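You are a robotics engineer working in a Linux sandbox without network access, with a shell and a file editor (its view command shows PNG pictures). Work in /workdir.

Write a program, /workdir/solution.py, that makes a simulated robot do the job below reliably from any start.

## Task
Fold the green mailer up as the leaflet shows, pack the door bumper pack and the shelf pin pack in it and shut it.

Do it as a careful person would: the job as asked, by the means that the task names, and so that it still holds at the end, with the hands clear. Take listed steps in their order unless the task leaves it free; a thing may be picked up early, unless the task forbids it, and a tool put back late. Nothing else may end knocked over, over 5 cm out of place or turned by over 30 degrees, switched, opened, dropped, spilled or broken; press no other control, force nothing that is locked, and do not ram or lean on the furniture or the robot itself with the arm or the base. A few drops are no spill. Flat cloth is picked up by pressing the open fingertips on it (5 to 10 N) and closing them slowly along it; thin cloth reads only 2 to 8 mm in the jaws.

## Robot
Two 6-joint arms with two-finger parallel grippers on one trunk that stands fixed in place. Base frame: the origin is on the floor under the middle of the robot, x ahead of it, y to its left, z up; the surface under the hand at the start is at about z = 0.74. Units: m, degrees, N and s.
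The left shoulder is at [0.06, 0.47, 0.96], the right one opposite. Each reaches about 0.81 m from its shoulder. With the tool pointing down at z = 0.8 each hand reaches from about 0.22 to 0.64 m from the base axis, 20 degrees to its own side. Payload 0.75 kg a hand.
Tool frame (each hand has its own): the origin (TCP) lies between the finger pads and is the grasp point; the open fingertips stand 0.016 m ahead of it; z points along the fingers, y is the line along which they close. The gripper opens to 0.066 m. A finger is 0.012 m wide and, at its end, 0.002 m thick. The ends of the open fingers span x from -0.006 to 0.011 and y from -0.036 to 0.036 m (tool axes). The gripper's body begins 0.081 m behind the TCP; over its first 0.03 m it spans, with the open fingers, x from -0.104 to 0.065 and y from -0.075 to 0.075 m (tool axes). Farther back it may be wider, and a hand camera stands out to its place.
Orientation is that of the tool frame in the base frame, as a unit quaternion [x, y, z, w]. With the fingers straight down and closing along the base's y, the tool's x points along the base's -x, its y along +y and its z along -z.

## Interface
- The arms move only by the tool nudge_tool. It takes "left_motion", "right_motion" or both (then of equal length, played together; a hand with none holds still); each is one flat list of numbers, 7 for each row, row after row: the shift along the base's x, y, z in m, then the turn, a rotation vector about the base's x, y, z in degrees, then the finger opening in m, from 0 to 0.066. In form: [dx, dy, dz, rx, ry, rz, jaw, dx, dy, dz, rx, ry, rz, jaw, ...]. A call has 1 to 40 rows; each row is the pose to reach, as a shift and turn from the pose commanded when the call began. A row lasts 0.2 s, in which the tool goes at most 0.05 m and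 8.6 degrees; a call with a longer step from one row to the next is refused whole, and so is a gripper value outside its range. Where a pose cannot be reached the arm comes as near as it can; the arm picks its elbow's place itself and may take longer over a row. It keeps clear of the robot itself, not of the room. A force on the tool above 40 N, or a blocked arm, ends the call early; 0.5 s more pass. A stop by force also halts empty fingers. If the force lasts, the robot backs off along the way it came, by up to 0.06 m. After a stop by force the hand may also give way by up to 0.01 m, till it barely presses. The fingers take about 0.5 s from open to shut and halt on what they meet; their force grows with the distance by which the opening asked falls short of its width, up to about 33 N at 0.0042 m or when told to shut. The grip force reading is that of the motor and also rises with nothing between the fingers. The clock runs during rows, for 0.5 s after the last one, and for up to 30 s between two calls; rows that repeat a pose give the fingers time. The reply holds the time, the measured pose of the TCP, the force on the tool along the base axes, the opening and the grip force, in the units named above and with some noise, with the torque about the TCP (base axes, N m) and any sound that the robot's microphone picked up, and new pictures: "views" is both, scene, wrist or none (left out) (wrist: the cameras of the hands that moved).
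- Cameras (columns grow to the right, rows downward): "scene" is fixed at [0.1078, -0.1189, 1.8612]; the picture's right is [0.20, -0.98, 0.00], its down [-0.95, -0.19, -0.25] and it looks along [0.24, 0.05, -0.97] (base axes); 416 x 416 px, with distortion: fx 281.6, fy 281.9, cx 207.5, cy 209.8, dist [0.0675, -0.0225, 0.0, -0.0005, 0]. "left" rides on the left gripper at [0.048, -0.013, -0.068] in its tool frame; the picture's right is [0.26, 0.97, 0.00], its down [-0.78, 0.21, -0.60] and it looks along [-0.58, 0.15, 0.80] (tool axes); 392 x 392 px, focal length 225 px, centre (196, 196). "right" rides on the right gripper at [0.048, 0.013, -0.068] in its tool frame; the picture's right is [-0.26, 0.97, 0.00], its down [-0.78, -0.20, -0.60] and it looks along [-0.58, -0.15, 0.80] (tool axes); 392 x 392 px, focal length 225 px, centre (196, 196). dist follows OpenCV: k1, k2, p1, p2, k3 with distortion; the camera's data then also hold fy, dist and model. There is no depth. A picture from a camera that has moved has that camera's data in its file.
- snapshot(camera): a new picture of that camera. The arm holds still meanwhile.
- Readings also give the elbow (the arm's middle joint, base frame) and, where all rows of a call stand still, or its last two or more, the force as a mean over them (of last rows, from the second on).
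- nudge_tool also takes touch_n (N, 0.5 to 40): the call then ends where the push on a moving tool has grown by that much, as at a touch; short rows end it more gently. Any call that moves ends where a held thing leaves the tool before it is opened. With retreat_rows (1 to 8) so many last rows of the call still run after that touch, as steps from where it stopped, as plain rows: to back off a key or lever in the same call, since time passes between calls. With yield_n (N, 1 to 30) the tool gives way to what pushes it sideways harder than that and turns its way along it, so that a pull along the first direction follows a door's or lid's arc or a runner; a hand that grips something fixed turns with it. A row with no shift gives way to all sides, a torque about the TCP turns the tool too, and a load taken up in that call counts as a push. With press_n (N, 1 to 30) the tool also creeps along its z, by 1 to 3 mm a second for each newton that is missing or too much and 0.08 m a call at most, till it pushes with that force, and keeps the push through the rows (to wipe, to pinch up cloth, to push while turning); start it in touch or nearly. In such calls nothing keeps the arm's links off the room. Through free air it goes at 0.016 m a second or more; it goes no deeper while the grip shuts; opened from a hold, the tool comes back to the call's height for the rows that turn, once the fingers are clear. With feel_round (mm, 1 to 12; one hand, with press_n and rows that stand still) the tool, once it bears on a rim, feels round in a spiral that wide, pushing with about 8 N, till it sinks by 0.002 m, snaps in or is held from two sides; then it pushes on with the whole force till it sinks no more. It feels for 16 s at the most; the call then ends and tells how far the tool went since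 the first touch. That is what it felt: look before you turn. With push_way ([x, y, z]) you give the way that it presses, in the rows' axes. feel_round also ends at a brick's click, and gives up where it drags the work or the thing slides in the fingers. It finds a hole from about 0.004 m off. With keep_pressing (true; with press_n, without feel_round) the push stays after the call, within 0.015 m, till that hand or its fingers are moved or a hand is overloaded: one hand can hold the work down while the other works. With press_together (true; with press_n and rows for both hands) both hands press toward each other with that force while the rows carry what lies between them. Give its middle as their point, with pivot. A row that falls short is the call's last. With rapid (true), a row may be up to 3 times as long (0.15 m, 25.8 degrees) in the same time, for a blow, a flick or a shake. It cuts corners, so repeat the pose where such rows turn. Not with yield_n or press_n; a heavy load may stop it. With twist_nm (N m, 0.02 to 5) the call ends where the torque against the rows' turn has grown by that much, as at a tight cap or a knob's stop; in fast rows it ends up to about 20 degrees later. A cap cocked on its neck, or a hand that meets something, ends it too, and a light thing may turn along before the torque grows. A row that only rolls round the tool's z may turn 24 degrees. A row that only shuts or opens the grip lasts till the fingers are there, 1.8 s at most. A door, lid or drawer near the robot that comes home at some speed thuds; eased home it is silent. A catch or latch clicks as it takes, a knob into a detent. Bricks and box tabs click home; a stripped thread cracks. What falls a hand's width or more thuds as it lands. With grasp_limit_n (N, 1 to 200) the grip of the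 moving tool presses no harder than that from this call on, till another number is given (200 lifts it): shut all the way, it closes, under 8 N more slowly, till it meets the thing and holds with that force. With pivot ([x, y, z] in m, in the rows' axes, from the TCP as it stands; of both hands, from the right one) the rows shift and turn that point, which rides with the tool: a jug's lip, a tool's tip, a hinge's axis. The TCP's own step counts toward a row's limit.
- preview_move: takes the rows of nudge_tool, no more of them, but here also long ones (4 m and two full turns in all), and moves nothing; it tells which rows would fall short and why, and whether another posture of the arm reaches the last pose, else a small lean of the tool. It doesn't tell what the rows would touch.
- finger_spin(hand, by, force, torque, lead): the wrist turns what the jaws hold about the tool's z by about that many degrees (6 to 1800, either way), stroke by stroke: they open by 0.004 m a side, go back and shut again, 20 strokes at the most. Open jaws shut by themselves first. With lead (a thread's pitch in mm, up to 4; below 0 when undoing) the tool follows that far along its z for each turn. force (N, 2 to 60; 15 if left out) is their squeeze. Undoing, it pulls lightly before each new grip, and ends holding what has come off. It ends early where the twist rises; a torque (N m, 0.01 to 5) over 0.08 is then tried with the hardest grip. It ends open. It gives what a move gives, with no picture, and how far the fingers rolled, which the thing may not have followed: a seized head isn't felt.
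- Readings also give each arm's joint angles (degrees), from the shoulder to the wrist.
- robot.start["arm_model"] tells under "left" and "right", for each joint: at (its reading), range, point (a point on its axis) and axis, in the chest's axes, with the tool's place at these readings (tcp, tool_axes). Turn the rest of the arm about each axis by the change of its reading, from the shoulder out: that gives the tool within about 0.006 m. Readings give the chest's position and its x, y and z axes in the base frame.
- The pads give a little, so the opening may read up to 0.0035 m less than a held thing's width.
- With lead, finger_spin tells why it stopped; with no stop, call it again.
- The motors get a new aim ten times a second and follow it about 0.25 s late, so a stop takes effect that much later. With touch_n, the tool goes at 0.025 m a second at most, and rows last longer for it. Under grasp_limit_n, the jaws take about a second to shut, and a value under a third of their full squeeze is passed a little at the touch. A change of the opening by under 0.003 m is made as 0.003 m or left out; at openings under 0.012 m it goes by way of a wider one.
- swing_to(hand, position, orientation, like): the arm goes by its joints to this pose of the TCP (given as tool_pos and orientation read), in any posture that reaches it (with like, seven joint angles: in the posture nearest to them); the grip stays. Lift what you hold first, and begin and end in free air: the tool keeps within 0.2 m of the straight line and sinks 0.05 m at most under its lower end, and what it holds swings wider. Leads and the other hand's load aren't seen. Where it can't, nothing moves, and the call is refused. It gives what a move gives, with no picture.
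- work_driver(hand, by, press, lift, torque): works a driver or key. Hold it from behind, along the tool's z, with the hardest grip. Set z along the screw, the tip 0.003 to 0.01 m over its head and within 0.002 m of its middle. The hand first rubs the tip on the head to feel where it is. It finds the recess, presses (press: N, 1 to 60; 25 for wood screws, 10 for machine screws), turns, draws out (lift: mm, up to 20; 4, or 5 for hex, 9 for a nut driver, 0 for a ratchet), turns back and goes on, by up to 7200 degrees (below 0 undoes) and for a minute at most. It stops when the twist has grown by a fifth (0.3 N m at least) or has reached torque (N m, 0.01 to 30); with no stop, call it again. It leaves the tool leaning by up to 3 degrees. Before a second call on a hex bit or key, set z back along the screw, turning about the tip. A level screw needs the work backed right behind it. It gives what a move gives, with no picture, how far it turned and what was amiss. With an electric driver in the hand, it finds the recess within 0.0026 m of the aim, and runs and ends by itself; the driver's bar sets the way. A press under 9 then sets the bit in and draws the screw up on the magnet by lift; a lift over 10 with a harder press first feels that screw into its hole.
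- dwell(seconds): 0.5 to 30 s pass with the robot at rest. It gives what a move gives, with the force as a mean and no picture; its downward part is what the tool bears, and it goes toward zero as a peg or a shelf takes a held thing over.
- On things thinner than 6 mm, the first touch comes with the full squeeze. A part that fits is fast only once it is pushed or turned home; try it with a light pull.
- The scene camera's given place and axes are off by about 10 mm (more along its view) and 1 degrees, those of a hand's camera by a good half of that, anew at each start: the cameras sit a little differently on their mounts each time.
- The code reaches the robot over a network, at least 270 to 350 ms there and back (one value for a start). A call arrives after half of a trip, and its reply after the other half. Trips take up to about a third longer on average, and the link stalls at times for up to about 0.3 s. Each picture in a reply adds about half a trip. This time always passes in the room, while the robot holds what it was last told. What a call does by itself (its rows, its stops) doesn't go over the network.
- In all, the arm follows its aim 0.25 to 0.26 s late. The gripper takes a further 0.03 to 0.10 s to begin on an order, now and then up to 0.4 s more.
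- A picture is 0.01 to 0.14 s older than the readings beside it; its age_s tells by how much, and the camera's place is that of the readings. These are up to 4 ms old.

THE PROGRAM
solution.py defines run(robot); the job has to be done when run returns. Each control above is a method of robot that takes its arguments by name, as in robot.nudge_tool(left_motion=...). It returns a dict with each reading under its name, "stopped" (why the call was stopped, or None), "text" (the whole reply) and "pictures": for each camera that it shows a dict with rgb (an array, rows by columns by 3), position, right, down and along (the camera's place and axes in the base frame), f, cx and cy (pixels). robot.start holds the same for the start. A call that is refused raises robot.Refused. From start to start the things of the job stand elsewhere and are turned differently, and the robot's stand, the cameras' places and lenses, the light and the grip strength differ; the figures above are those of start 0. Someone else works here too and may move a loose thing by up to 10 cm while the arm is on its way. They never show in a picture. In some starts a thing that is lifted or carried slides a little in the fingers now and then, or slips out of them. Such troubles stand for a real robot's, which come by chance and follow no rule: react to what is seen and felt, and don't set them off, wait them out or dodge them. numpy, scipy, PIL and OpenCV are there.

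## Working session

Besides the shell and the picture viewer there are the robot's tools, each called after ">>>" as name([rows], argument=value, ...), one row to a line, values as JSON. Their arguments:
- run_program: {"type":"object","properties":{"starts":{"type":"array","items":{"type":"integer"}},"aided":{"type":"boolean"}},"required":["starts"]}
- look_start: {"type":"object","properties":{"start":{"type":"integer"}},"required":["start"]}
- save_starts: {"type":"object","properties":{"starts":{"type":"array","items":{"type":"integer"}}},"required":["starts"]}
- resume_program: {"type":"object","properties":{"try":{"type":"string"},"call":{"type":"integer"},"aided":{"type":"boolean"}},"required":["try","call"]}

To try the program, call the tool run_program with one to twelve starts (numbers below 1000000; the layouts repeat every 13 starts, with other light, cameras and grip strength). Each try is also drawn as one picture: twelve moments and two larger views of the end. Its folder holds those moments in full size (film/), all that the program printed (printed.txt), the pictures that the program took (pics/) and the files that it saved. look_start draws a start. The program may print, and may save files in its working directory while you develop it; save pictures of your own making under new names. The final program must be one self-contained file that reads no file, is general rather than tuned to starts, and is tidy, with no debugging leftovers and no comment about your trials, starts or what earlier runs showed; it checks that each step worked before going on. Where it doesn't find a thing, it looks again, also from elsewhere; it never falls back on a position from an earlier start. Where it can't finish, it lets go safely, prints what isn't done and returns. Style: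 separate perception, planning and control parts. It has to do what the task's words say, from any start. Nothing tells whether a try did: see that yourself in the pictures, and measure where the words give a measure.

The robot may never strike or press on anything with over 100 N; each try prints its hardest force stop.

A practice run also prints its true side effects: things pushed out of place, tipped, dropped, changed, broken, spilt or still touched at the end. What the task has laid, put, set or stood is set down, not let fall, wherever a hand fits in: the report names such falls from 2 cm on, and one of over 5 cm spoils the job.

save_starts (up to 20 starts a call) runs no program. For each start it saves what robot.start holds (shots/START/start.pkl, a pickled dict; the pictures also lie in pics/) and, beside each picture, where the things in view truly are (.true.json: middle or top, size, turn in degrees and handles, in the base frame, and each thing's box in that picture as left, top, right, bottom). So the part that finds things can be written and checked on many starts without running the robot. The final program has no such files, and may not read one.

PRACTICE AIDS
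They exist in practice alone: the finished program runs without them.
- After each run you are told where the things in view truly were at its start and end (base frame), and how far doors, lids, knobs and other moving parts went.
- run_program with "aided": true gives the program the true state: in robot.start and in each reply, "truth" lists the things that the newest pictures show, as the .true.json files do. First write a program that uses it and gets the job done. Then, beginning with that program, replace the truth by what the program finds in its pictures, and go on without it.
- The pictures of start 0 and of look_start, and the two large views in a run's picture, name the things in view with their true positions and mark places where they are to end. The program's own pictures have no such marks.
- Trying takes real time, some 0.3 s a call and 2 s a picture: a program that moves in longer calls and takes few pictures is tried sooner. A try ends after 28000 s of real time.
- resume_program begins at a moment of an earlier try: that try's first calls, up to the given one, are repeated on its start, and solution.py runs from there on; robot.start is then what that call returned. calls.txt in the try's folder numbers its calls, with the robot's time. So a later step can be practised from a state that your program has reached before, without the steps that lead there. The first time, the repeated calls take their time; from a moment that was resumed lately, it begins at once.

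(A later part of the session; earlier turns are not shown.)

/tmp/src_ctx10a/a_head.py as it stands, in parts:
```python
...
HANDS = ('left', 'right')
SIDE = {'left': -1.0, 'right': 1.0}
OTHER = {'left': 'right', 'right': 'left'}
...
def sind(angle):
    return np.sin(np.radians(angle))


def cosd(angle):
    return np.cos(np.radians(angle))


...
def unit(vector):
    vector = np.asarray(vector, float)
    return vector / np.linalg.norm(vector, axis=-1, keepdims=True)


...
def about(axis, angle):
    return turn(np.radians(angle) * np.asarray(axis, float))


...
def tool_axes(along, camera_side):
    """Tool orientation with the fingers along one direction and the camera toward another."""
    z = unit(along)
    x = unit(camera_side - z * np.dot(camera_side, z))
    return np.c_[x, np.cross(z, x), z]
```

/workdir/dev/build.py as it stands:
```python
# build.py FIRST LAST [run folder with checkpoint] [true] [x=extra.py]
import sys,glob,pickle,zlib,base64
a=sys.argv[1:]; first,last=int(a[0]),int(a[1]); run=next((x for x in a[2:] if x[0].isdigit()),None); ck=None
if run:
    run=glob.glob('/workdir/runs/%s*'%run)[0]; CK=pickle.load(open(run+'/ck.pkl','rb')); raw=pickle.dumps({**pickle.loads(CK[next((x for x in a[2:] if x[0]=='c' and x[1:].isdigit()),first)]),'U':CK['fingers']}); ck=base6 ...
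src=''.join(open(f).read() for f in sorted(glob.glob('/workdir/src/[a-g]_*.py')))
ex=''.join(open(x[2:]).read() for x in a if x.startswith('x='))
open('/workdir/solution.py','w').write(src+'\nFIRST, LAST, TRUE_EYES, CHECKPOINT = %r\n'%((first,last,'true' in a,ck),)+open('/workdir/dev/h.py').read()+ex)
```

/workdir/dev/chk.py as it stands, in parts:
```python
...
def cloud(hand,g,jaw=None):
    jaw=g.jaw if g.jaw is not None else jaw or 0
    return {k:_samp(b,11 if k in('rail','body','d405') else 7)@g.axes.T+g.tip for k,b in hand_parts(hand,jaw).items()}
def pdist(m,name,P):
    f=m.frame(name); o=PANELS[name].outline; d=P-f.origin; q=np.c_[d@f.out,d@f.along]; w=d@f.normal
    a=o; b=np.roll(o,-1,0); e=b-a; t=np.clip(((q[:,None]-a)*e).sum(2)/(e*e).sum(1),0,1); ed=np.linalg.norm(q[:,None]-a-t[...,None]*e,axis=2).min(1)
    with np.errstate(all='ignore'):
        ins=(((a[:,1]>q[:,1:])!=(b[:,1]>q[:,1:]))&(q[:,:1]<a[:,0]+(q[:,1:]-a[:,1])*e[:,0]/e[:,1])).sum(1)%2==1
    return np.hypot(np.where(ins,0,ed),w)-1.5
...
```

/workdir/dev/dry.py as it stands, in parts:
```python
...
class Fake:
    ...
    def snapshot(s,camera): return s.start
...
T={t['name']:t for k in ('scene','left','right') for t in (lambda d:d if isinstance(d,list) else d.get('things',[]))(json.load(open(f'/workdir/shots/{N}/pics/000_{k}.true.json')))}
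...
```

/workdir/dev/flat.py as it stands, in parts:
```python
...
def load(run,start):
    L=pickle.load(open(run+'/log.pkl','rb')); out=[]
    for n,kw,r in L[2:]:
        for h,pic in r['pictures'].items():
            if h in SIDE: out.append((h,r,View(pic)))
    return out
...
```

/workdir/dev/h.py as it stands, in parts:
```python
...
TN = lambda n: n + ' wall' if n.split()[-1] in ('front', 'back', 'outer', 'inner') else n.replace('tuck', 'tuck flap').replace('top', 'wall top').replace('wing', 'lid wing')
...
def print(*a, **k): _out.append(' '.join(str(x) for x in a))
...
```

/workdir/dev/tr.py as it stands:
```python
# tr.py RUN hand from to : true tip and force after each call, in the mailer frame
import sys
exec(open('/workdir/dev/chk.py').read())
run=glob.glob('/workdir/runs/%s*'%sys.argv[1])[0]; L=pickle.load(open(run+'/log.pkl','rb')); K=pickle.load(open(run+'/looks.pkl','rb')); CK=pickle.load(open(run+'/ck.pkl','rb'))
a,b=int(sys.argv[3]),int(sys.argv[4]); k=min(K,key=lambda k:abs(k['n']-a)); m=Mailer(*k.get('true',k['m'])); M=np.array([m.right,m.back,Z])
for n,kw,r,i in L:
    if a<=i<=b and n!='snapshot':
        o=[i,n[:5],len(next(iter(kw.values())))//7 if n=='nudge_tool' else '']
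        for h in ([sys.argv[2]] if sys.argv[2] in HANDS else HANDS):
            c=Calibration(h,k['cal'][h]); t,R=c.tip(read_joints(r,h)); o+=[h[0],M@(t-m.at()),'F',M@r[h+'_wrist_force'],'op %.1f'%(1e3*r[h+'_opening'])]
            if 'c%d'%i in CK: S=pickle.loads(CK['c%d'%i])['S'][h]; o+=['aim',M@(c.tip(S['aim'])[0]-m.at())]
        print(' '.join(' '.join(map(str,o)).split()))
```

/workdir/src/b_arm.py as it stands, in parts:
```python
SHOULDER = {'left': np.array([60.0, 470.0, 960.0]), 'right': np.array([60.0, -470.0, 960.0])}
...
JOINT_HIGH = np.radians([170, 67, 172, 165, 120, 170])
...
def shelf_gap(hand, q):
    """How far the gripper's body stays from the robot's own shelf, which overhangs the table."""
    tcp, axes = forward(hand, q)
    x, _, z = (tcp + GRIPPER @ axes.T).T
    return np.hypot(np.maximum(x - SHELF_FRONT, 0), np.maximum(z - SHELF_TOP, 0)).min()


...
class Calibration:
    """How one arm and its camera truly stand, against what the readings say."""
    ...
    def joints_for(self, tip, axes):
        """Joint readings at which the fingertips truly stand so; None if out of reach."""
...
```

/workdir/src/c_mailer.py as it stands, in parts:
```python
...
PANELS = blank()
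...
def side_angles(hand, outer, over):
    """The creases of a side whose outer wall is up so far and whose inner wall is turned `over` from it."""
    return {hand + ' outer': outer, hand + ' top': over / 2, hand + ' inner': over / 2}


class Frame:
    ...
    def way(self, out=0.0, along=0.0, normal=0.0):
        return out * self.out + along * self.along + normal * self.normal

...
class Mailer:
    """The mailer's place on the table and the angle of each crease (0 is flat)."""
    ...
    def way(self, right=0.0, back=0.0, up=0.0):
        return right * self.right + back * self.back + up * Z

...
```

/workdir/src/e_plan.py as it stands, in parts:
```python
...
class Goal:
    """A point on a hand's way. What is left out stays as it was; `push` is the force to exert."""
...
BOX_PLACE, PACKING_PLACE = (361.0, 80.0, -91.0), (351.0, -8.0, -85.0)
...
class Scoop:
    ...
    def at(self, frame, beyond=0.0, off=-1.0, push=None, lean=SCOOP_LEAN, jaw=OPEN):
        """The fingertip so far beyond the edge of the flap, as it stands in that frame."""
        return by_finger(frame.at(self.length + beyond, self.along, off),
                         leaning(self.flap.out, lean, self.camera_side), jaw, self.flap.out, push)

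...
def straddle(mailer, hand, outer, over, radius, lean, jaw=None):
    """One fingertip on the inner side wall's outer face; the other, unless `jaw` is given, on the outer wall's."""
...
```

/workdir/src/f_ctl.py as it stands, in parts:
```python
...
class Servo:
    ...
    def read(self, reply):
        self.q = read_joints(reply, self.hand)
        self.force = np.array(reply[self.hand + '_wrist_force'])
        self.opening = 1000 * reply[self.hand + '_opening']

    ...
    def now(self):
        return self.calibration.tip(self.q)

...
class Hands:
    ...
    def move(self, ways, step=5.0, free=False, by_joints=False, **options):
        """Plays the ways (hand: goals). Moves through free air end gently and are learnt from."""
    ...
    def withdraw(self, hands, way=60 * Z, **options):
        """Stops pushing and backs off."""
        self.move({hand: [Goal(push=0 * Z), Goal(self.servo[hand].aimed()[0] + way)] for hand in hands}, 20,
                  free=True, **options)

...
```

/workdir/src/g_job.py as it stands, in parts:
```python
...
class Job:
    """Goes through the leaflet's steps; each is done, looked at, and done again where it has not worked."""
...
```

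```bash
cd /workdir; cat dev/chk.py; cat dev/dry.py; cat dev/pics.py; grep -n "tuck\|lid" runs/054_start21*/printed.txt | head -20; ls runs/054_start21*
```

```text
# offline clearance checker and wire-frame drawing
import glob
for f in sorted(glob.glob('/workdir/src/[a-f]_*.py')): exec(compile(open(f).read(), f, 'exec'))
np.set_printoptions(precision=1, suppress=True, linewidth=200)
def _box(x0,x1,y0,y1,z0,z1): return np.array([[x,y,z] for z in (z0,z1) for x,y in ((x0,y0),(x1,y0),(x1,y1),(x0,y1))],float)
def hand_parts(hand,jaw):
    P={}
    for s,n in ((1,'+'),(-1,'-')):
        j=jaw/2
        def sec(z):
            t=-z/68; return [[x,s*y,z] for x,y in ((-6-26*t,j+4*t),(6+16*t,j+4*t),(6+16*t,j+2+24*t),(-6-26*t,j+2+24*t))]
        P['tip'+n]=np.array(sec(0)+sec(-15)); P['fing'+n]=np.array(sec(-15)+sec(-68)); P['carr'+n]=_box(-25,15,s*(j+4),s*(j+24),-68,-97)
    y=13*SIDE[hand]
    P['rail']=_box(-30,12,-76,76,-97,-121); P['cam']=_box(30,62,y-13,y+13,-86,-111); P['d405']=_box(-104,-30,-21,21,-111,-156); P['body']=_box(-35,28,-32,32,-121,-235)
    return P
def _samp(b,n=7):
    t=np.linspace(0,1,n); a,c,d=[g.ravel()[:,None] for g in np.meshgrid(t,t,t)]
    f=lambda q:(q[0]*(1-a)+q[1]*a)*(1-c)+(q[3]*(1-a)+q[2]*a)*c
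    return f(b[:4])*(1-d)+f(b[4:])*d
def cloud(hand,g,jaw=None):
    jaw=g.jaw if g.jaw is not None else jaw or 0
    return {k:_samp(b,11 if k in('rail','body','d405') else 7)@g.axes.T+g.tip for k,b in hand_parts(hand,jaw).items()}
def pdist(m,name,P):
    f=m.frame(name); o=PANELS[name].outline; d=P-f.origin; q=np.c_[d@f.out,d@f.along]; w=d@f.normal
    a=o; b=np.roll(o,-1,0); e=b-a; t=np.clip(((q[:,None]-a)*e).sum(2)/(e*e).sum(1),0,1); ed=np.linalg.norm(q[:,None]-a-t[...,None]*e,axis=2).min(1)
    with np.errstate(all='ignore'):
        ins=(((a[:,1]>q[:,1:])!=(b[:,1]>q[:,1:]))&(q[:,:1]<a[:,0]+(q[:,1:]-a[:,1])*e[:,0]/e[:,1])).sum(1)%2==1
    return np.hypot(np.where(ins,0,ed),w)-1.5
def clear(m,hand,g,other=None,lim=10,jaw=None,tag='',skip=()):
    C=cloud(hand,g,jaw); out=[]
    for k,P in C.items():
        for n in PANELS:
            if n in skip or (k.startswith('tip') and n=='base'): continue
            d=pdist(m,n,P).min()
            if d<lim and not k.startswith('tip') and not (k.startswith('fing') and d>3): out.append('%s/%s %.0f'%(k,n,d))
        if not k.startswith(('tip','fing')) and P[:,2].min()-740<lim+3: out.append('%s/table %.0f'%(k,P[:,2].min()-740))
        d=np.hypot(np.maximum(P[:,0]-160,0),np.maximum(P[:,2]-830,0)).min()
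        if d<26: out.append('%s/PLATE %.0f'%(k,d))
        z=(P[:,1]<-40)&(P[:,0]>520+.5*(P[:,2]-740))
        if z.any(): out.append(k+'/LEAFLET')
    if other is not None:
        from scipy.spatial import cKDTree
        O=cloud(OTHER[hand],other); T=cKDTree(np.vstack(list(O.values()))); d,k=min((T.query(P)[0].min(),k) for k,P in C.items())
        if d<45: out.append('%s/OTHER %.0f'%(k,d))
    q=inverse(hand,g.tip-16*g.axes[:,2],g.axes); reach=np.linalg.norm(g.tip-215.4*g.axes[:,2]-SHOULDER[hand])
    ok=q is not None and (q>JOINT_LOW).all() and (q<JOINT_HIGH).all()
    print(tag,hand[0],'r%.0f'%reach,'' if ok else 'UNREACHABLE',None if q is None else np.degrees(q).round().astype(int),'; '.join(out))
def draw(items,path='v/d.png',s=.9,cols=2):
    """items: (mailer,{hand:goal}); each gets a view from the front and one from the left side"""
    ims=[]
    for m,hs in items:
        row=[]
        for ax in (np.array([m.right,-Z]),np.array([m.back,-Z]),np.array([m.right,-m.back])):
            W,H=int(480*s),int(330*s); im=np.full((H,W,3),255,'u1'); c=m.at(0,30 if ax[0]@m.back>.5 or ax[1]@Z==0 else 0,140)
            pr=lambda P:np.round((P-c)@ax.T*s+[W/2,H/2]).astype('i4')
            for n in PANELS: cv2.polylines(im,[pr(m.corners(n))],True,(0,150,0),1,cv2.LINE_AA)
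            for h,g in hs.items():
                for b in hand_parts(h,g.jaw or 0).values(): cv2.polylines(im,[cv2.convexHull(pr(b@g.axes.T+g.tip))],True,(200,0,0) if h=='left' else (0,0,200),1,cv2.LINE_AA)
            row.append(im)
        ims.append(np.hstack(row))
    cv2.imwrite(path,np.vstack(ims))
import pickle,time
TP=pickle.load(open('/workdir/dev/truepose.pkl','rb'))
def logviews(run):
    """[(call number, hand, View, truth)] of a run's log"""
    L=pickle.load(open(run+'/log.pkl','rb')); out=[]; q={}
    for i,(n,kw,r) in enumerate(L):
        for h in HANDS:
            if h+'_tool_pos' in r: q[h]=read_joints(r,h)
        for h,p in (r.get('pictures') or {}).items():
            if h in HANDS:
                v=View(p,h,q[h]); v.rgb=p['rgb']; v.call=i; v.truth=r.get('truth'); out.append(v)
    return out
def overlay(v,cam,m):
    c=np.zeros((784,784),'u1'); paint_mailer(c,cam,m); c=c[::2,::2]; e=cv2.morphologyEx(c,cv2.MORPH_GRADIENT,square(2))>0
    im=v.rgb[...,::-1].copy(); im[v.clear<.5]//=2; im[e]=(255,0,255); return im[::-1,::-1]
def sheet(ims,cols=4,sc=.85,path='v/m.png'):
    ims=list(ims)
    while len(ims)%cols: ims.append(np.zeros_like(ims[0]))
    cv2.imwrite(path,cv2.resize(np.vstack([np.hstack(ims[r:r+cols]) for r in range(0,len(ims),cols)]),None,fx=sc,fy=sc,interpolation=cv2.INTER_AREA))
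# dry run: a robot with play that checks the rows and the clearances; eyes return what is expected
import sys,pickle,numpy as np
from scipy.spatial import cKDTree
from scipy.spatial.transform import Rotation as Rot
g={}; exec(compile(open('/workdir/solution.py').read(),'solution.py','exec'),g)
c={}; exec(open('/workdir/dev/chk.py').read(),c); H=('left','right'); N=int(sys.argv[1]) if len(sys.argv)>1 else 4
QUIET='q=1' in sys.argv; SK={}; LF=[(617,-207,570,-610),(521,-170,603,-570),(600,-70,555,-475),(529,-269,624,-681),(618,-60,555,-310),(608,-115,570,-535),(545,-150,525,-570),(430,-298,562,-673),(575,-345,620,-750),(645,-330,570,-730),(662,-90,668,-500),(640,-230,590,-630),(491,-233,557,-620)]
def skin(h,jaw):
    k=(h,round(jaw/4)*4)
    if k not in SK:
        out,names=[],[]
        for n,b in c['hand_parts'](h,k[1]).items():
            m=7 if n in('rail','body','d405','fing+','fing-') else 3; t=np.linspace(0,1,m); e=sum((x.ravel()%1==0)*1 for x in np.meshgrid(t,t,t)); P=c['_samp'](b,m)[e>=2]; out.append(P); names+=[n.strip('+-')]*len(P)
        SK[k]=np.vstack(out),np.array(names)
    return SK[k]
class Fake:
    class Refused(Exception): pass
    dry=True
    def __init__(s,n):
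        s.start=pickle.load(open(f'/workdir/shots/{n}/start.pkl','rb')); s.r=dict(s.start); s.n=0
    def attach(s,j):
        s.goal={}; pl=j.hands._play
        def play(rows,o): s.rows=rows; return pl(rows,o)
        j.hands._play=play
        s.j=j; s.q={h:j.hands[h].q for h in H}; s.p={}; s.R={}; s.jaw={h:j.hands[h].jaw for h in H}
        for h in H: s.p[h],s.R[h]=j.hands[h].command; s.put(h)
        s.off={h:j.hands[h].model[12:].copy() for h in H}
    def put(s,h):
        q=s.q[h]; p,R=g['forward'](h,q); s.r[h+'_tool_pos']=list(p/1e3); s.r[h+'_joint angles']=list(np.insert(np.degrees(q),2,0)); s.r[h+'_opening']=s.jaw[h]/1e3
    def check(s,W):
        P={}; m=s.j.mailer; m=getattr(s.j,'shape',None) or m
        def w(k,d,lim):
            if d<lim: W[k]=min(W.get(k,99),d)
        for h in H:
            tip,R=s.j.hands[h].calibration.tip(s.goal[h]); S,nm=skin(h,s.jaw[h]); A=P[h]=S@R.T+tip; hi=~np.isin(nm,['tip','fing'])
            w(h[0]+'/table',A[hi,2].min()-740,10); w(h[0]+'/PLATE',np.hypot(np.maximum(A[:,0]-160,0),np.maximum(A[:,2]-830,0)).min(),24)
            hh=A[:,2]-740; yy=A[:,1]-.15*hh; z=(yy<-40)&(hh<275)
            if z.any(): w(h[0]+'/HULL',(np.interp(yy,[-673,-298,-233,-170,-150,-60],[530,430,485,521,545,612])+.57*hh-A[:,0])[z].min(),12)
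            a,b=np.array(LF[N],float).reshape(2,2); e=(b-a)/np.linalg.norm(b-a); nn=np.array([-e[1],e[0]]); t=(A[:,:2]-a)@e; d=((A[:,:2]-a)@nn-.58*hh)*.865
            w(h[0]+'/LEAFLET',np.sqrt(np.maximum(-t,0)**2+np.maximum(t-410,0)**2+np.minimum(d,0)**2+np.maximum(hh-265,0)**2).min(),25)
            w(h[0]+'/elbow',np.degrees(s.q[h][2]),30); w(h[0]+'/elbow5',np.degrees(s.q[h][4]),19); w(h[0]+'/elbowHI',np.degrees(g['JOINT_HIGH']-s.q[h]).min(),7); w(h[0]+'/roll',180-np.degrees(np.abs(s.q[h][[3,5]]).max()),20)
            if getattr(s,'held',0)==h:
                L,Wd,Ht=g['Pack'].SIZES[g['PACK_OF'][h]]; K=np.array([(x,y,z) for x in np.linspace(-L/2,L/2,7) for y in (-Wd/2,0,Wd/2) for z in (-5,13)]); xa=g['unit'](R[:,0]*(1,1,0)); K=tip+K[:,:1]*xa+K[:,1:2]*R[:,1]+K[:,2:]*g['Z']
                for n in g['PANELS']:
                    if n!='base': w('PACK/'+g['AB'](n),c['pdist'](m,n,K).min(),12)
            if m is not None and A[:,2].min()<1010 and not QUIET:
                for n in g['PANELS']:
                    if n=='base' or m.corners(n)[:,2].max()<748: continue
                    d=c['pdist'](m,n,A); i=np.where(hi,d-6,d).argmin(); w('%s.%s/%s'%(h[0],nm[i],g['AB'](n)),d[i],10 if hi[i] else 3)
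        w('HANDS',cKDTree(P['left']).query(P['right'],distance_upper_bound=60)[0].min(),30)
    def nudge_tool(s,**kw):
        s.r=dict(s.r); s.n+=1; D=np.radians([.17,.72,.43,.25,.2,.2]); M={h:np.array(kw[h+'_motion']).reshape(-1,7) for h in H if h+'_motion' in kw}; W={}; end={}
        for h,m in M.items():
            mm=np.r_[np.zeros((1,7)),m]; dd=np.linalg.norm(np.diff(mm[:,:3],axis=0),axis=1).max(); assert dd<=.05,dd; assert 0<=m[:,6].min() and m[:,6].max()<=.066,m[:,6]
            rr=Rot.from_rotvec(mm[:,3:6],degrees=True); a=np.degrees((rr[1:]*rr[:-1].inv()).magnitude()).max(); assert a<=8.6,a
        for i in range(len(m)):
            for h,m in M.items():
                p=s.p[h]+1e3*m[i,:3]; R=Rot.from_rotvec(m[i,3:6],degrees=True).as_matrix()@s.R[h]; end[h]=p,R
                q=g['inverse'](h,p+s.off[h][:3],R@g['turn'](s.off[h][3:]),s.q[h]); q=q+g['weight_sag'](h,q); sv=s.j.hands[h]
                s.q[h]=np.clip(s.q[h],q-D,q+D); s.jaw[h]=1e3*m[i,6]
                if s.rows[h][i][4].any(): s.q[h]=s.rows[h][i][1]
            for h in H: s.goal[h]=s.rows[h][i][1] if h in M else s.j.hands[h].aim
            if i%2==0 or i==len(m)-1: s.check(W)
        for h in M:
            s.p[h],s.R[h]=end[h]; s.put(h)
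            if s.jaw[h]==0: s.r[h+'_opening']=.0083 if any(f.name in ('squeeze','seat') for f in __import__('traceback').extract_stack()) else .0018
            if s.jaw[h]==0 and kw.get('grasp_limit_n',200)==12: s.held=h
            if s.jaw[h]>0 and getattr(s,'held',0)==h: s.held=None
            if getattr(s,'held',0)==h: s.r[h+'_opening']=(44 if h=='left' else 49)/1e3
        if QUIET: W={k:v for k,v in W.items() if '.' not in k}
        if W and set(W)!=getattr(s,'W',0):
            s.W=set(W)
            import traceback; fr=[f for f in traceback.extract_stack() if f.filename=='solution.py' and (hasattr(g['Job'],f.name) or f.name=='_exp')]
            g['print']('  ',s.n,'>'.join(f.name for f in fr if f.name!='achieve'),fr[-1].line[:50] if fr[-1].line and not QUIET else '','::',' '.join('%s %.0f'%kv for kv in W.items()))
        s.r['time']+=.2*len(m)+.9; s.r['text']=''; s.r['stopped']=None; s.r['heard']='click, click' if kw.get('grasp_limit_n')==19 else ''
        return s.r
    def snapshot(s,camera): return s.start
    def dwell(s,seconds): s.r['time']+=seconds; return s.r
f=Fake(N); T={t['name']:t for t in __import__('json').load(open(f'/workdir/shots/{N}/pics/000_scene.true.json'))} if 0 else None
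class V:
    def __init__(s,p,h=None,q=None): s.hand=h; s.clear=1
g['View']=V; g['beside_fingers']=lambda v:1
o=dict(a.split('=') for a in sys.argv[2:] if '=' in a); OFF=np.array(eval(o.get('off','0,0,0')),float)
g['find_blank']=lambda *a:g['Mailer'](*c['TP'][N])
g['calibrate']=lambda v,m:({h:g['Calibration'](h) for h in H},m,np.zeros(14))
import json
T={t['name']:t for k in ('scene','left','right') for t in (lambda d:d if isinstance(d,list) else d.get('things',[]))(json.load(open(f'/workdir/shots/{N}/pics/000_{k}.true.json')))}
PK={n:g['Pack'](n,1e3*T[n]['centre'][0],1e3*T[n]['centre'][1],T[n]['yaw']) for n in g['PACK_OF'].values()}
g['find_pack']=lambda name,*a,**k:PK[name]
pd=g['Job'].put_down
def put_down(s,hand,goal,play):
    pd(s,hand,goal,play); n=g['PACK_OF'][hand]; x=goal.axes[:,0]; PK[n]=g['Pack'](n,*goal.tip[:2],np.degrees(np.arctan2(x[1],x[0])))
g['Job'].put_down=put_down
def fake_track(views,cals,m,choices=(),drift=15):
    if len(views)==1: return m.folded({n:20 for ch in choices for n in ch[0]}),.1
    for P in (g['WALL_PLACE'],g['LID_PLACE'],g['BOX_PLACE'],g['PACKING_PLACE']):
        if m.off(P)<1e-6: m=m.placed(*(P+OFF))
    return m,.1
g['track']=fake_track
g['run'](f); print('\n'.join(l[-420:] if 'File' in l else l[:int(o.get('w',210))] for l in g['_out'] if not (QUIET and l.startswith('==')))); print('dry',f.n,'calls',round(f.r['time']),'s')
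# pics.py RUN n[:cam] ... [s=scale] [c=cols] [z=half width of the crop round the fingertips]
import sys
exec(open('/workdir/dev/chk.py').read())
run=glob.glob('/workdir/runs/%s*'%sys.argv[1])[0]; L=pickle.load(open(run+'/log.pkl','rb')); o=dict(a.split('=') for a in sys.argv[2:] if '=' in a); ims=[]
for a in sys.argv[2:]:
    if '=' in a: continue
    for n,kw,r,i in L:
        if i==int(a):
            for h,p in r['pictures'].items():
                im=p['rgb'][...,::-1]; im=im if h=='scene' else im[::-1,::-1]; z=int(o.get('z',0))
                if h=='scene': im=im[110:290,110:290] if 'full' not in o else im
                elif z: im=im[196-z:196+z,196-z:196+z]
                im=cv2.resize(im,(392,392),interpolation=cv2.INTER_CUBIC); cv2.putText(im,'%d %s'%(i,h),(3,14),0,.5,(0,0,255),1); ims.append(im)
sheet(ims,int(o.get('c',min(4,len(ims)))),float(o.get('s',.8)))
calls.txt
ck.pkl
film
film.png
log.pkl
looks.pkl
out.txt
pics
printed.txt
solution.py
```

```bash
cd /workdir; for s in 21 22 23 24 33; do echo "--- $s"; grep -E "grip [0-9]|shut @|sound" runs/054_start$s*/out.txt | sed -E 's/@[-0-9 .]+ //; s/(front|back|lid|[lr][fb]e|[lr]w)=[-0-9.]+ //g' | cut -c1-150; done; python3 - <<'E'
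import pickle,glob
for s in (27,21,22,23,24,33):
    L=pickle.load(open(glob.glob('/workdir/runs/054_start%d*'%s)[0]+'/log.pkl','rb'))
    print(s,[(i,kw['grasp_limit_n'],r['right_grip_force' if 'right_motion' in kw else 'left_grip_force']) for n,kw,r,i in L if kw.get('grasp_limit_n') in (25,22,19,16,13,10)][:7])
L=pickle.load(open(glob.glob('/workdir/runs/054_start27*')[0]+'/log.pkl','rb'))
for n,kw,r,i in L:
    if i==296:
        for t in r['truth']:
            if 'right' in t['name'] and ('inner' in t['name'] or 'top' in t['name']) or t['name']=='green mailer': print(t)
E
```

```text
--- 21
273 shut lo=47 lt=5 li=5 ro=90.2 rt=64.8 ri=115.1  | miss [-0.4  0.2  1. ] F [-7.3  3.9 -0.6] op 8.0
277 grip 25 lt=5 li=5 ro=90.0 rt=69.7 ri=110.4  | miss [ 0.1  0.2 -0.2] F [-3.4  0.7 29. ] op 8.3
   sound 278 03, 0.0001, 1.0]] heard: click, click
279 grip 22 lt=5 li=5 ro=89.7 rt=80.4 ri=100.0  | miss [ 0.4  0.1 -1.4] F [-4.2  2.6 28.5] op 8.5
300 shut lo=90.3 lt=63.3 li=116.5 ro=89.6 rt=80.5 ri=98.7 TILT1 | miss [-0.6  0.6  1.2] F [ 2.7  3.  -2.3] op 8.0
303 grip 25 lo=90.2 lt=64.9 li=115.0 ro=89.6 rt=80.5 ri=98.7  | miss [-1.2  0.8 -0.1] F [-0.   1.8 26.5] op 8.0
305 grip 22 lo=89.9 lt=74.3 li=105.9 ro=89.6 rt=80.5 ri=98.7  | miss [-1.4  0.7 -0.9] F [ 0.8  1.1 23.1] op 8.5
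   sound 306 3, -0.0002, 1.0]] heard: click, click
307 grip 19 lo=90.0 lt=80.9 li=99.5 ro=89.6 rt=80.5 ri=98.7  | miss [-1.4  0.6 -1. ] F [-0.7  0.5 26.3] op 8.5
--- 22
343 shut lo=47 lt=2 li=2 ro=90.2 rt=65.9 ri=114.0  | miss [-1.6 -0.1  0.7] F [-4.9  3.8 -1.6] op 8.0
347 grip 25 lt=2 li=2 ro=90.0 rt=71.1 ri=109.1  | miss [-0.3  0.5 -0.3] F [-0.4  1.3 26.4] op 8.3
   sound 348 03, 0.0001, 1.0]] heard: click, click
349 grip 22 lt=2 li=2 ro=89.7 rt=80.5 ri=99.9  | miss [ 0.1  0.5 -1.2] F [-0.4  1.2 25.6] op 8.6
370 shut lo=90.3 lt=63.0 li=116.7 ro=89.6 rt=80.6 ri=98.7  | miss [0.5 0.3 1.6] F [ 2.9  1.9 -1. ] op 8.0
373 grip 25 lo=90.2 lt=66.0 li=113.9 ro=89.6 rt=80.6 ri=98.7  | miss [ 0.1  0.2 -0.2] F [ 2.3  2.2 25.6] op 8.0
375 grip 22 lo=89.8 lt=75.6 li=104.6 ro=89.6 rt=80.6 ri=98.7  | miss [-0.3 -0.2 -1. ] F [ 2.5  2.9 21.7] op 8.6
   sound 376 2, -0.0002, 1.0]] heard: click, click
377 grip 19 lo=89.7 lt=81.2 li=99.1 ro=89.6 rt=80.6 ri=98.7  | miss [-0.3 -0.2 -1.1] F [ 1.4  2.9 24.5] op 8.6
--- 23
284 shut lo=47 li=13 ro=90.1 rt=66.3 ri=113.6  | miss [-1.  -0.3  1.3] F [-5.6  2.8  0.8] op 8.0
288 grip 25 li=13 ro=89.9 rt=73.2 ri=107.0  | miss [-0.1  0.1 -0.4] F [-2.1  0.9 27.1] op 8.2
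   sound 289 01, 0.0002, 1.0]] heard: click, click
290 grip 22 li=13 ro=89.7 rt=81.2 ri=99.2  | miss [ 0.6 -1.6 -7.5] F [-6.7  3.5 20.4] op 8.6
311 shut lo=90.3 lt=63.3 li=116.5 ro=89.6 rt=80.9 ri=98.3  | miss [-0.1  1.1  1.4] F [ 2.6  3.3 -1.8] op 8.0
314 grip 25 lo=90.1 lt=67.2 li=112.8 ro=89.6 rt=80.9 ri=98.3  | miss [-0.7  0.8 -0. ] F [ 2.4  1.9 21.8] op 8.0
316 grip 22 lo=89.8 lt=77.3 li=103.0 ro=89.6 rt=80.9 ri=98.3  | miss [-0.8  0.6 -1.4] F [ 2.   2.8 21.5] op 8.4
   sound 317 2, -0.0002, 1.0]] heard: click, click
318 grip 19 lo=89.7 lt=80.9 li=99.5 ro=89.6 rt=80.9 ri=98.3  | miss [-0.8  0.7 -1.7] F [ 2.2  3.7 23.3] op 8.4
--- 24
297 shut lo=48 lt=5 li=4 ro=90.0 rt=69.2 ri=110.9  | miss [0.8 1.1 0.6] F [-3.3  1.9 -1.6] op 8.4
301 grip 25 lt=5 li=4 ro=89.7 rt=79.4 ri=100.9  | miss [ 1.3  0.4 -0.8] F [-3.2  2.2 25.6] op 8.4
   sound 302 03, 0.0001, 1.0]] heard: click, click stops so far: 1, 
303 grip 22 lt=5 li=4 ro=90.0 rt=81.3 ri=99.1  | miss [ 1.2  0.4 -0.4] F [-1.1 -0.3 29.2] op 8.4
324 shut lo=90.1 lt=68.1 li=111.9 ro=89.6 rt=81.7 ri=97.6  | miss [0.7 1.1 1.4] F [ 1.8  2.7 -1.2] op 8.4
327 grip 25 lo=89.8 lt=76.2 li=104.1 ro=89.6 rt=81.7 ri=97.6  | miss [ 0.5  1.  -0.5] F [ 4.2  5.  23. ] op 8.4
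329 grip 22 lo=89.7 lt=79.8 li=100.6 ro=89.6 rt=81.7 ri=97.6  | miss [ 0.4  1.  -0.4] F [ 2.9  2.5 22.8] op 8.4
   sound 330 1, -0.0002, 1.0]] heard: click, click stops so far: 1, 
331 grip 19 lo=89.7 lt=80.5 li=99.9 ro=89.6 rt=81.7 ri=97.6  | miss [ 0.5 -0.2 -3.8] F [ 3.2  3.4 17.7] op 8.7
--- 33
288 shut lo=46 li=16 ro=90.0 rt=69.4 ri=110.7  | miss [1.2 2.1 0.3] F [-6.9  3.4 -2.3] op 8.5
   sound 291 02, 0.0001, 1.0]] heard: click, click
292 grip 25 li=16 ro=90.0 rt=81.3 ri=99.1  | miss [ 2.4  0.7 -3.1] F [-0.6  1.4 23.8] op 8.5
313 shut lo=90.1 lt=67.4 li=112.6 ro=89.6 rt=81.1 ri=98.2  | miss [0.9 0.3 1. ] F [ 3.6  2.6 -1.8] op 8.2
316 grip 25 lo=89.9 lt=73.9 li=106.3 ro=89.6 rt=81.1 ri=98.2  | miss [ 1.1 -0.  -0.4] F [ 1.9  2.1 22.9] op 8.5
318 grip 22 lo=89.8 lt=79.3 li=101.1 ro=89.6 rt=81.1 ri=98.2  | miss [ 0.9 -0.  -0.6] F [ 2.1  2.3 25.8] op 8.5
   sound 319 3, -0.0002, 1.0]] heard: click, click
320 grip 19 lo=90.0 lt=80.3 li=100.1 ro=89.6 rt=81.1 ri=98.2  | miss [ 0.9 -0.  -0.3] F [ 2.8  2.5 28.4] op 8.5
27 [(293, 25, 21.4), (295, 22, 21.3), (297, 19, 13.7), (333, 25, 26.6), (335, 22, 25.6), (387, 25, 23.5), (389, 22, 24.1)]
21 [(276, 25, 32.0), (278, 22, 20.2), (302, 25, 30.7), (304, 22, 19.7), (306, 19, 20.4)]
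22 [(346, 25, 33.1), (348, 22, 20.7), (372, 25, 32.7), (374, 22, 20.2), (376, 19, 19.0)]
23 [(287, 25, 31.7), (289, 22, 17.2), (313, 25, 30.9), (315, 22, 20.3), (317, 19, 20.3)]
24 [(300, 25, 23.3), (302, 22, 23.4), (326, 25, 26.1), (328, 22, 26.3), (330, 19, 13.9)]
33 [(291, 25, 17.7), (315, 25, 24.2), (317, 22, 23.9), (319, 19, 24.1)]
{'name': 'green mailer', 'centre': [0.365, 0.078, 0.742], 'size': [0.206, 0.128, 0.003], 'yaw': -90.0, 'tilt': 0, 'foot_top_z': [0.74, 0.743]}
{'name': 'green mailer right inner wall', 'centre': [0.365, -0.019, 0.776], 'handles': [[0.365, -0.019, 0.753]], 'moves': 'turns', 'axis': [-1.0, 0.0, 0.0], 'pivot': [0.365, -0.019, 0.807], 'now': 111.5, 'shut_open': [90.0, 0.0]}
{'name': 'green mailer right wall top', 'centre': [0.365, -0.022, 0.806], 'moves': 'turns', 'axis': [-1.0, 0.0, 0.0], 'pivot': [0.365, -0.025, 0.805], 'now': 68.5, 'shut_open': [90.0, 0.0]}
```

```bash
cd /workdir; python3 dev/tr.py 054_start27 right 283 299
cat > dev/e25.py <<'E'

MODE = 'lever'
def _st(s, tag, h):
    r = s.hands.robot
    if r.dry: return
    hr = s.hands.reply; r.fresh = {}; r.snapshot(camera=h); T = r.fresh; m = s.mailer; M = np.array([m.right, m.back, Z])
    print(r.n, tag, [T.get(TN(h + ' ' + n), {}).get('now') for n in ('outer', 'top', 'inner')], 'tilt', T.get('green mailer', {}).get('tilt'), 'tip', M @ (s.hands[h].now()[0] - m.at()), 'F', M @ s.hands[h].force, 'op %.1f' % s.hands[h].opening, 'grip', hr[h + '_grip_force'], hr.get('heard', ''))
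def _exp(s):
    hands, h, m = s.hands, 'right', s.mailer
    _st(s, 'begin', h)
    hands.withdraw(['left'], 90 * Z)
    hands.move({h: [Goal(push=-26 * Z)] + [Goal()] * 3}); _st(s, 'push', h)
    for lean in (4, 8, 12, 16, 8, 0):
        if hands.clicks > 1: break
        hands.move({h: [Goal(axes=straddle(m, h, 90, 180, 40, -lean, 8).axes)] + [Goal()] * 4}); _st(s, 'lean %d' % lean, h)
    for out in (6, 12, -6):
        if hands.clicks > 1: break
        hands.move({h: [Goal(push=-32 * Z + out * m.right)] + [Goal()] * 6}); _st(s, 'out %d' % out, h)
Job.steps = lambda s: [('x', lambda: _exp(s))] * 20
E
python3 dev/build.py 7 7 054_start27 c290 x=dev/e25.py; python3 dev/dry.py 1 q=1; ls runs | tail -7
```

```text
283 nudge 14 r [89.9 1.7 22.4] F [ 5.7 -1.8 3. ] op 29.4 aim [88.7 -1.6 20.1]
284 nudge 15 r [89.5 1.4 22.3] F [ 3.9 -1.2 3. ] op 29.4 aim [88.7 -1.6 20.1]
285 nudge 5 r [89.4 1.4 22.3] F [ 4.4 -1.1 3.6] op 29.4 aim [88.7 -1.6 20.1]
286 nudge 5 r [89.3 1.4 22.3] F [ 4. -1.1 2. ] op 29.4 aim [88.7 -1.6 20.1]
287 nudge 12 r [89. 1.2 22.1] F [ 1.4 -1.5 2.2] op 29.4 aim [88.7 -1.6 20.1]
288 nudge 16 r [97.7 -2.1 22.6] F [-6.5 2.9 -2.7] op 8.3
291 nudge 9 r [98. -1.9 23.3] F [-4.2 2.4 -1.1] op 8.3 aim [97.8 -1.6 23.1]
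292 nudge 11 r [98.8 -2. 22.4] F [ 0.4 -0.7 27.1] op 8.3 aim [97.8 -1.6 23.1]
293 nudge 7 r [98.8 -2. 22.1] F [-0.5 -0.9 28.1] op 8.3
295 nudge 7 r [98.8 -2.2 21.6] F [ 3.5 -1.3 29.7] op 8.3
297 nudge 7 r [100.3 -4.2 9.9] F [-0.6 1. 20. ] op 8.6
299 nudge 13 r [99.9 -3.3 15.1] F [ 1.1 -0.1 -1.5] op 66.0 aim [97.8 -1.6 21.6]
resume 054_start27 call 290
   6 _exp  :: r/elbowHI 4
dry 11 calls 26 s
053_start33
054_start21
054_start22
054_start23
054_start24
054_start27
054_start33
```

>>> resume_program(try="054_start27", call=290, aided=true)

```text
start 27: the program ran to its end; ended at 941 s after 22 calls; force stops 0; side effects: spares right side is still touched; spares right inner is still touched; picture: runs/055_start27/film.png
truly, at the start (base frame, m): green mailer middle [0.271, 0.039, 0.741], turned -101.0 degrees; door bumper pack middle [0.37, -0.211, 0.749], turned 131.0 degrees; green mailer inside top [0.275, 0.039, 0.743], turned -101.0 degrees; shelf pin pack middle [0.575, 0.235, 0.749], turned -8.0 degrees; green mailer right outer wall middle [0.245, -0.093, 0.741], turned to 0.0 degrees (shut 90.0, open 0.0); green mailer left outer wall middle [0.296, 0.172, 0.741], turned to 0.0 degrees (shut 90.0, open 0.0); green mailer left back ear middle [0.388, 0.148, 0.741], turned to 0.0 degrees (shut 90.0, open 0.0); green mailer left wall top middle [0.303, 0.206, 0.741], turned to 0.0 degrees (shut 90.0, open 0.0); green mailer right wall top middle [0.239, -0.128, 0.741], turned to 0.0 degrees (shut 90.0, open 0.0); green mailer right back ear middle [0.339, -0.105, 0.741], turned to 0.0 degrees (shut 90.0, open 0.0); green mailer left inner wall middle [0.309, 0.24, 0.741], turned to 0.0 degrees (shut 90.0, open 0.0); green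 mailer right inner wall middle [0.232, -0.161, 0.741], turned to 0.0 degrees (shut 90.0, open 0.0); green mailer right front ear middle [0.154, -0.069, 0.741], turned to -0.0 degrees (shut 90.0, open 0.0); green mailer back wall middle [0.365, 0.021, 0.741], turned to -0.0 degrees (shut 90.0, open 0.0); green mailer left front ear middle [0.203, 0.183, 0.741], turned to -0.0 degrees (shut 90.0, open 0.0); green mailer left lid wing middle [0.48, 0.117, 0.741], turned to 0.0 degrees (shut 90.0, open 0.0)
truly, at the end (base frame, m): green mailer middle [0.365, 0.077, 0.742], turned -90.0 degrees; door bumper pack middle [0.362, -0.379, 0.749], turned 180.0 degrees; green mailer inside top [0.369, 0.077, 0.743], turned -90.0 degrees; shelf pin pack middle [0.345, 0.446, 0.749], turned 180.0 degrees; green mailer right outer wall middle [0.365, -0.026, 0.773], turned to 90.3 degrees (shut 90.0, open 0.0); green mailer right inner wall middle [0.365, -0.019, 0.776], turned to 109.3 degrees (shut 90.0, open 0.0); green mailer right wall top middle [0.365, -0.022, 0.806], turned to 70.8 degrees (shut 90.0, open 0.0); green mailer right back ear middle [0.399, -0.023, 0.771], turned to 89.8 degrees (shut 90.0, open 0.0); green mailer left lid wing middle [0.46, 0.193, 0.859], turned to 7.0 degrees (shut 90.0, open 0.0); green mailer left inner wall middle [0.365, 0.245, 0.819], turned to 5.6 degrees (shut 90.0, open 0.0); green mailer back wall middle [0.428, 0.077, 0.773], turned to 91.2 degrees (shut 90.0, open 0.0); green mailer front wall middle [0.301, 0.078, 0.773], turned to 91.2 degrees (shut 90.0, open 0.0); green mailer lid middle [0.462, 0.077, 0.857], turned to -34.3 degrees (shut 90.0, open 0.0); green mailer right lid wing middle [0.462, -0.038, 0.858], turned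 to 0.3 degrees (shut 90.0, open 0.0); green mailer left wall top middle [0.365, 0.226, 0.79], turned to 5.3 degrees (shut 90.0, open 0.0); green mailer left back ear middle [0.4, 0.178, 0.771], turned to 87.9 degrees (shut 90.0, open 0.0)
truly, parts that move: green mailer right outer wall turns from 90 (shut) to 0 (open) degrees: 0 at the start, -1.3 to 90.4 on the way, 90.3 at the end; green mailer left outer wall turns from 90 (shut) to 0 (open) degrees: 0 at the start, 0 to 90.9 on the way, 46.7 at the end; green mailer left back ear turns from 90 (shut) to 0 (open) degrees: 0 at the start, -36.2 to 149.4 on the way, 87.9 at the end; green mailer left wall top turns from 90 (shut) to 0 (open) degrees: 0 at the start, 0 to 12 on the way, 5.3 at the end; green mailer right wall top turns from 90 (shut) to 0 (open) degrees: 0 at the start, -0.4 to 70.8 on the way, 70.8 at the end; green mailer right back ear turns from 90 (shut) to 0 (open) degrees: 0 at the start, -36.2 to 154.5 on the way, 89.8 at the end; green mailer left inner wall turns from 90 (shut) to 0 (open) degrees: 0 at the start, -0.1 to 10.8 on the way, 5.6 at the end; green mailer right inner wall turns from 90 (shut) to 0 (open) degrees: 0 at the start, 0 to 119.1 on the way, 109.3 at the end
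```

```bash
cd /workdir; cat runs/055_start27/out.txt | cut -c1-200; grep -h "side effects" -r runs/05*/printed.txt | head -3
```

```text
== step 7 x call 290 t 911
291 begin [90.4, 60.6, 119.0] tilt 0 tip [98.9 -0.5 22.6] F [-6.5  2.9 -2.7] op 8.3 grip 21.1 
294 push [90.3, 61.6, 118.0] tilt 0 tip [99.9 -0.5 22.5] F [-0.6  0.8 24. ] op 8.3 grip 20.8 
296 lean 4 [90.3, 65.7, 114.2] tilt 0 tip [100.1  -0.6  22.1] F [ 2.8 -1.3 21.1] op 8.6 grip 22.4 
298 lean 8 [90.4, 66.2, 113.7] tilt 0 tip [100.5  -0.3  21.7] F [ 6.8 -3.7 23.3] op 9.6 grip 24.7 
300 lean 12 [90.4, 66.2, 113.7] tilt 0 tip [101.1  -0.3  20.9] F [ 7.9 -4.1 24.9] op 13.3 grip 25.7 
302 lean 16 [90.4, 66.2, 113.7] tilt 0 tip [101.6  -0.1  20.2] F [ 9.7 -4.6 23.9] op 16.6 grip 25.7 
304 lean 8 [90.4, 65.6, 114.3] tilt 0 tip [98.6 -0.2 18.9] F [-1.9  2.6 21.2] op 9.6 grip 25.4 
306 lean 0 [90.2, 65.7, 114.2] tilt 0 tip [99.  -0.8 18. ] F [-3.   2.5 17. ] op 8.3 grip 21.6 
308 out 6 [90.1, 67.8, 112.2] tilt 0 tip [99.3 -1.  17.8] F [-6.   1.  24.7] op 8.3 grip 22.0 
310 out 12 [90.0, 69.9, 110.2] tilt 0 tip [100.   -1.1  17.7] F [-11.9   3.4  28.7] op 8.3 grip 22.2 
312 out -6 [90.3, 70.8, 109.3] tilt 0 tip [100.7  -1.3  17.2] F [ 6.3 -0.  24.2] op 8.3 grip 22.0 
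== end call 312 t 941
```

```bash
cd /workdir
cat > /tmp/s1.py <<'E'
exec(open('/workdir/dev/chk.py').read())
from scipy.spatial import cKDTree
for hand in HANDS:
    P=OTHER[hand]; s=SIDE[hand]
    m=Mailer(*BOX_PLACE,{'front':90,'back':90,'lid':-33,**{'%s %s ear'%(h,w):90 for h in HANDS for w in('front','back')},**side_angles(hand,90,180),**(side_angles(P,48,16) if hand=='right' else side_angles(P,90,180))})
    G=[straddle(m,hand,90,180,r,0,8) for r in (44,57)]
    T=cKDTree(np.vstack([p for g in G for p in cloud(hand,g).values()])); res=[]
    for v in (-45,45):
      for slope in (30,40,50):
        for yaw in range(-75,76,15):
          for roll in range(0,360,30):
            d=m.way(s*cosd(yaw)*cosd(slope),sind(yaw)*cosd(slope),-sind(slope)); up=unit(Z-d*d[2]); ax=tool_axes(d,about(d,roll)@up)
            g=Goal(m.at(s*99,v,69)+4*d*0,ax,0); q=Calibration(P).joints_for(g.tip,ax)
            if q is None or shelf_gap(P,q)<30 or np.linalg.norm(g.tip-215*d-SHOULDER[P])>580 or np.degrees(q[4])<20 or np.degrees(JOINT_HIGH-q).min()<10: continue
            C=cloud(P,g); do=min(T.query(p)[0].min() for p in C.values())
            if do<12: continue
            dm=min(pdist(m,n,p).min() for k,p in C.items() for n in PANELS if not k.startswith('tip') and not(k.startswith('fing') and n.startswith(hand)))
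            res.append((round(min(do,dm+8)),round(do),round(dm),v,slope,yaw,roll,np.degrees(q).round().astype(int).tolist()))
    print(hand,len(res)); [print(r) for r in sorted(res,reverse=True)[:14]]
E
python3 /tmp/s1.py
```

```text
left 0
right 0
```

```bash
cd /workdir; python3 - <<'E'
exec(open('/workdir/dev/chk.py').read())
m=Mailer(*BOX_PLACE); s=1;P='left'
from scipy.spatial import cKDTree
G=[straddle(m,'right',90,180,r,0,8) for r in (44,57)]; print(G[0].tip-m.at(),G[0].jaw)
T=cKDTree(np.vstack([p for g in G for p in cloud('right',g).values()]))
for slope in (30,45):
  for yaw in (-30,0,30,45):
    for roll in (0,90,180):
        d=m.way(s*cosd(yaw)*cosd(slope),sind(yaw)*cosd(slope),-sind(slope)); up=unit(Z-d*d[2]); ax=tool_axes(d,about(d,roll)@up)
        g=Goal(m.at(s*99,-45,69),ax,0); q=Calibration(P).joints_for(g.tip,ax); C=cloud(P,g)
        print(slope,yaw,roll,None if q is None else np.degrees(q).round(), min((round(T.query(p)[0].min()),k) for k,p in C.items()))
E
```

```text
[ -1.7 -99.   20.7] 8
30 -30 0 [43. 47. 86. 74. 62. 54.] (0, 'carr-')
30 -30 90 [ 43.  47.  86.  74.  62. -36.] (0, 'fing+')
30 -30 180 [  43.   47.   86.   74.   62. -126.] (0, 'carr+')
30 0 0 [ 50.  37. 109. 114.  39.  37.] (0, 'fing+')
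30 0 90 [ 50.  37. 109. 114.  39. -53.] (1, 'carr+')
30 0 180 [  50.   37.  109.  114.   39. -143.] (0, 'carr+')
30 30 0 None (0, 'fing+')
30 30 90 None (0, 'fing-')
30 30 180 None (0, 'fing-')
30 45 0 [  71.   35.  114. -139.   33.  -23.] (0, 'fing+')
30 45 90 [  71.   35.  114. -139.   33. -113.] (0, 'fing-')
30 45 180 [  71.   35.  114. -139.   33.  157.] (0, 'fing+')
45 -30 0 [47. 43. 84. 56. 55. 71.] (0, 'carr+')
45 -30 90 [ 47.  43.  84.  56.  55. -19.] (0, 'carr-')
45 -30 180 [  47.   43.   84.   56.   55. -109.] (0, 'carr+')
45 0 0 [ 53.  33. 103.  78.  27.  74.] (0, 'carr-')
45 0 90 [ 53.  33. 103.  78.  27. -16.] (0, 'fing-')
45 0 180 [  53.   33.  103.   78.   27. -106.] (0, 'carr+')
45 30 0 None (0, 'fing-')
45 30 90 None (1, 'fing+')
45 30 180 None (0, 'fing+')
45 45 0 [ 69.  31. 107. -94.  16. -70.] (0, 'fing-')
45 45 90 [  69.   31.  107.  -94.   16. -160.] (0, 'fing+')
45 45 180 [ 69.  31. 107. -94.  16. 110.] (0, 'fing+')
```

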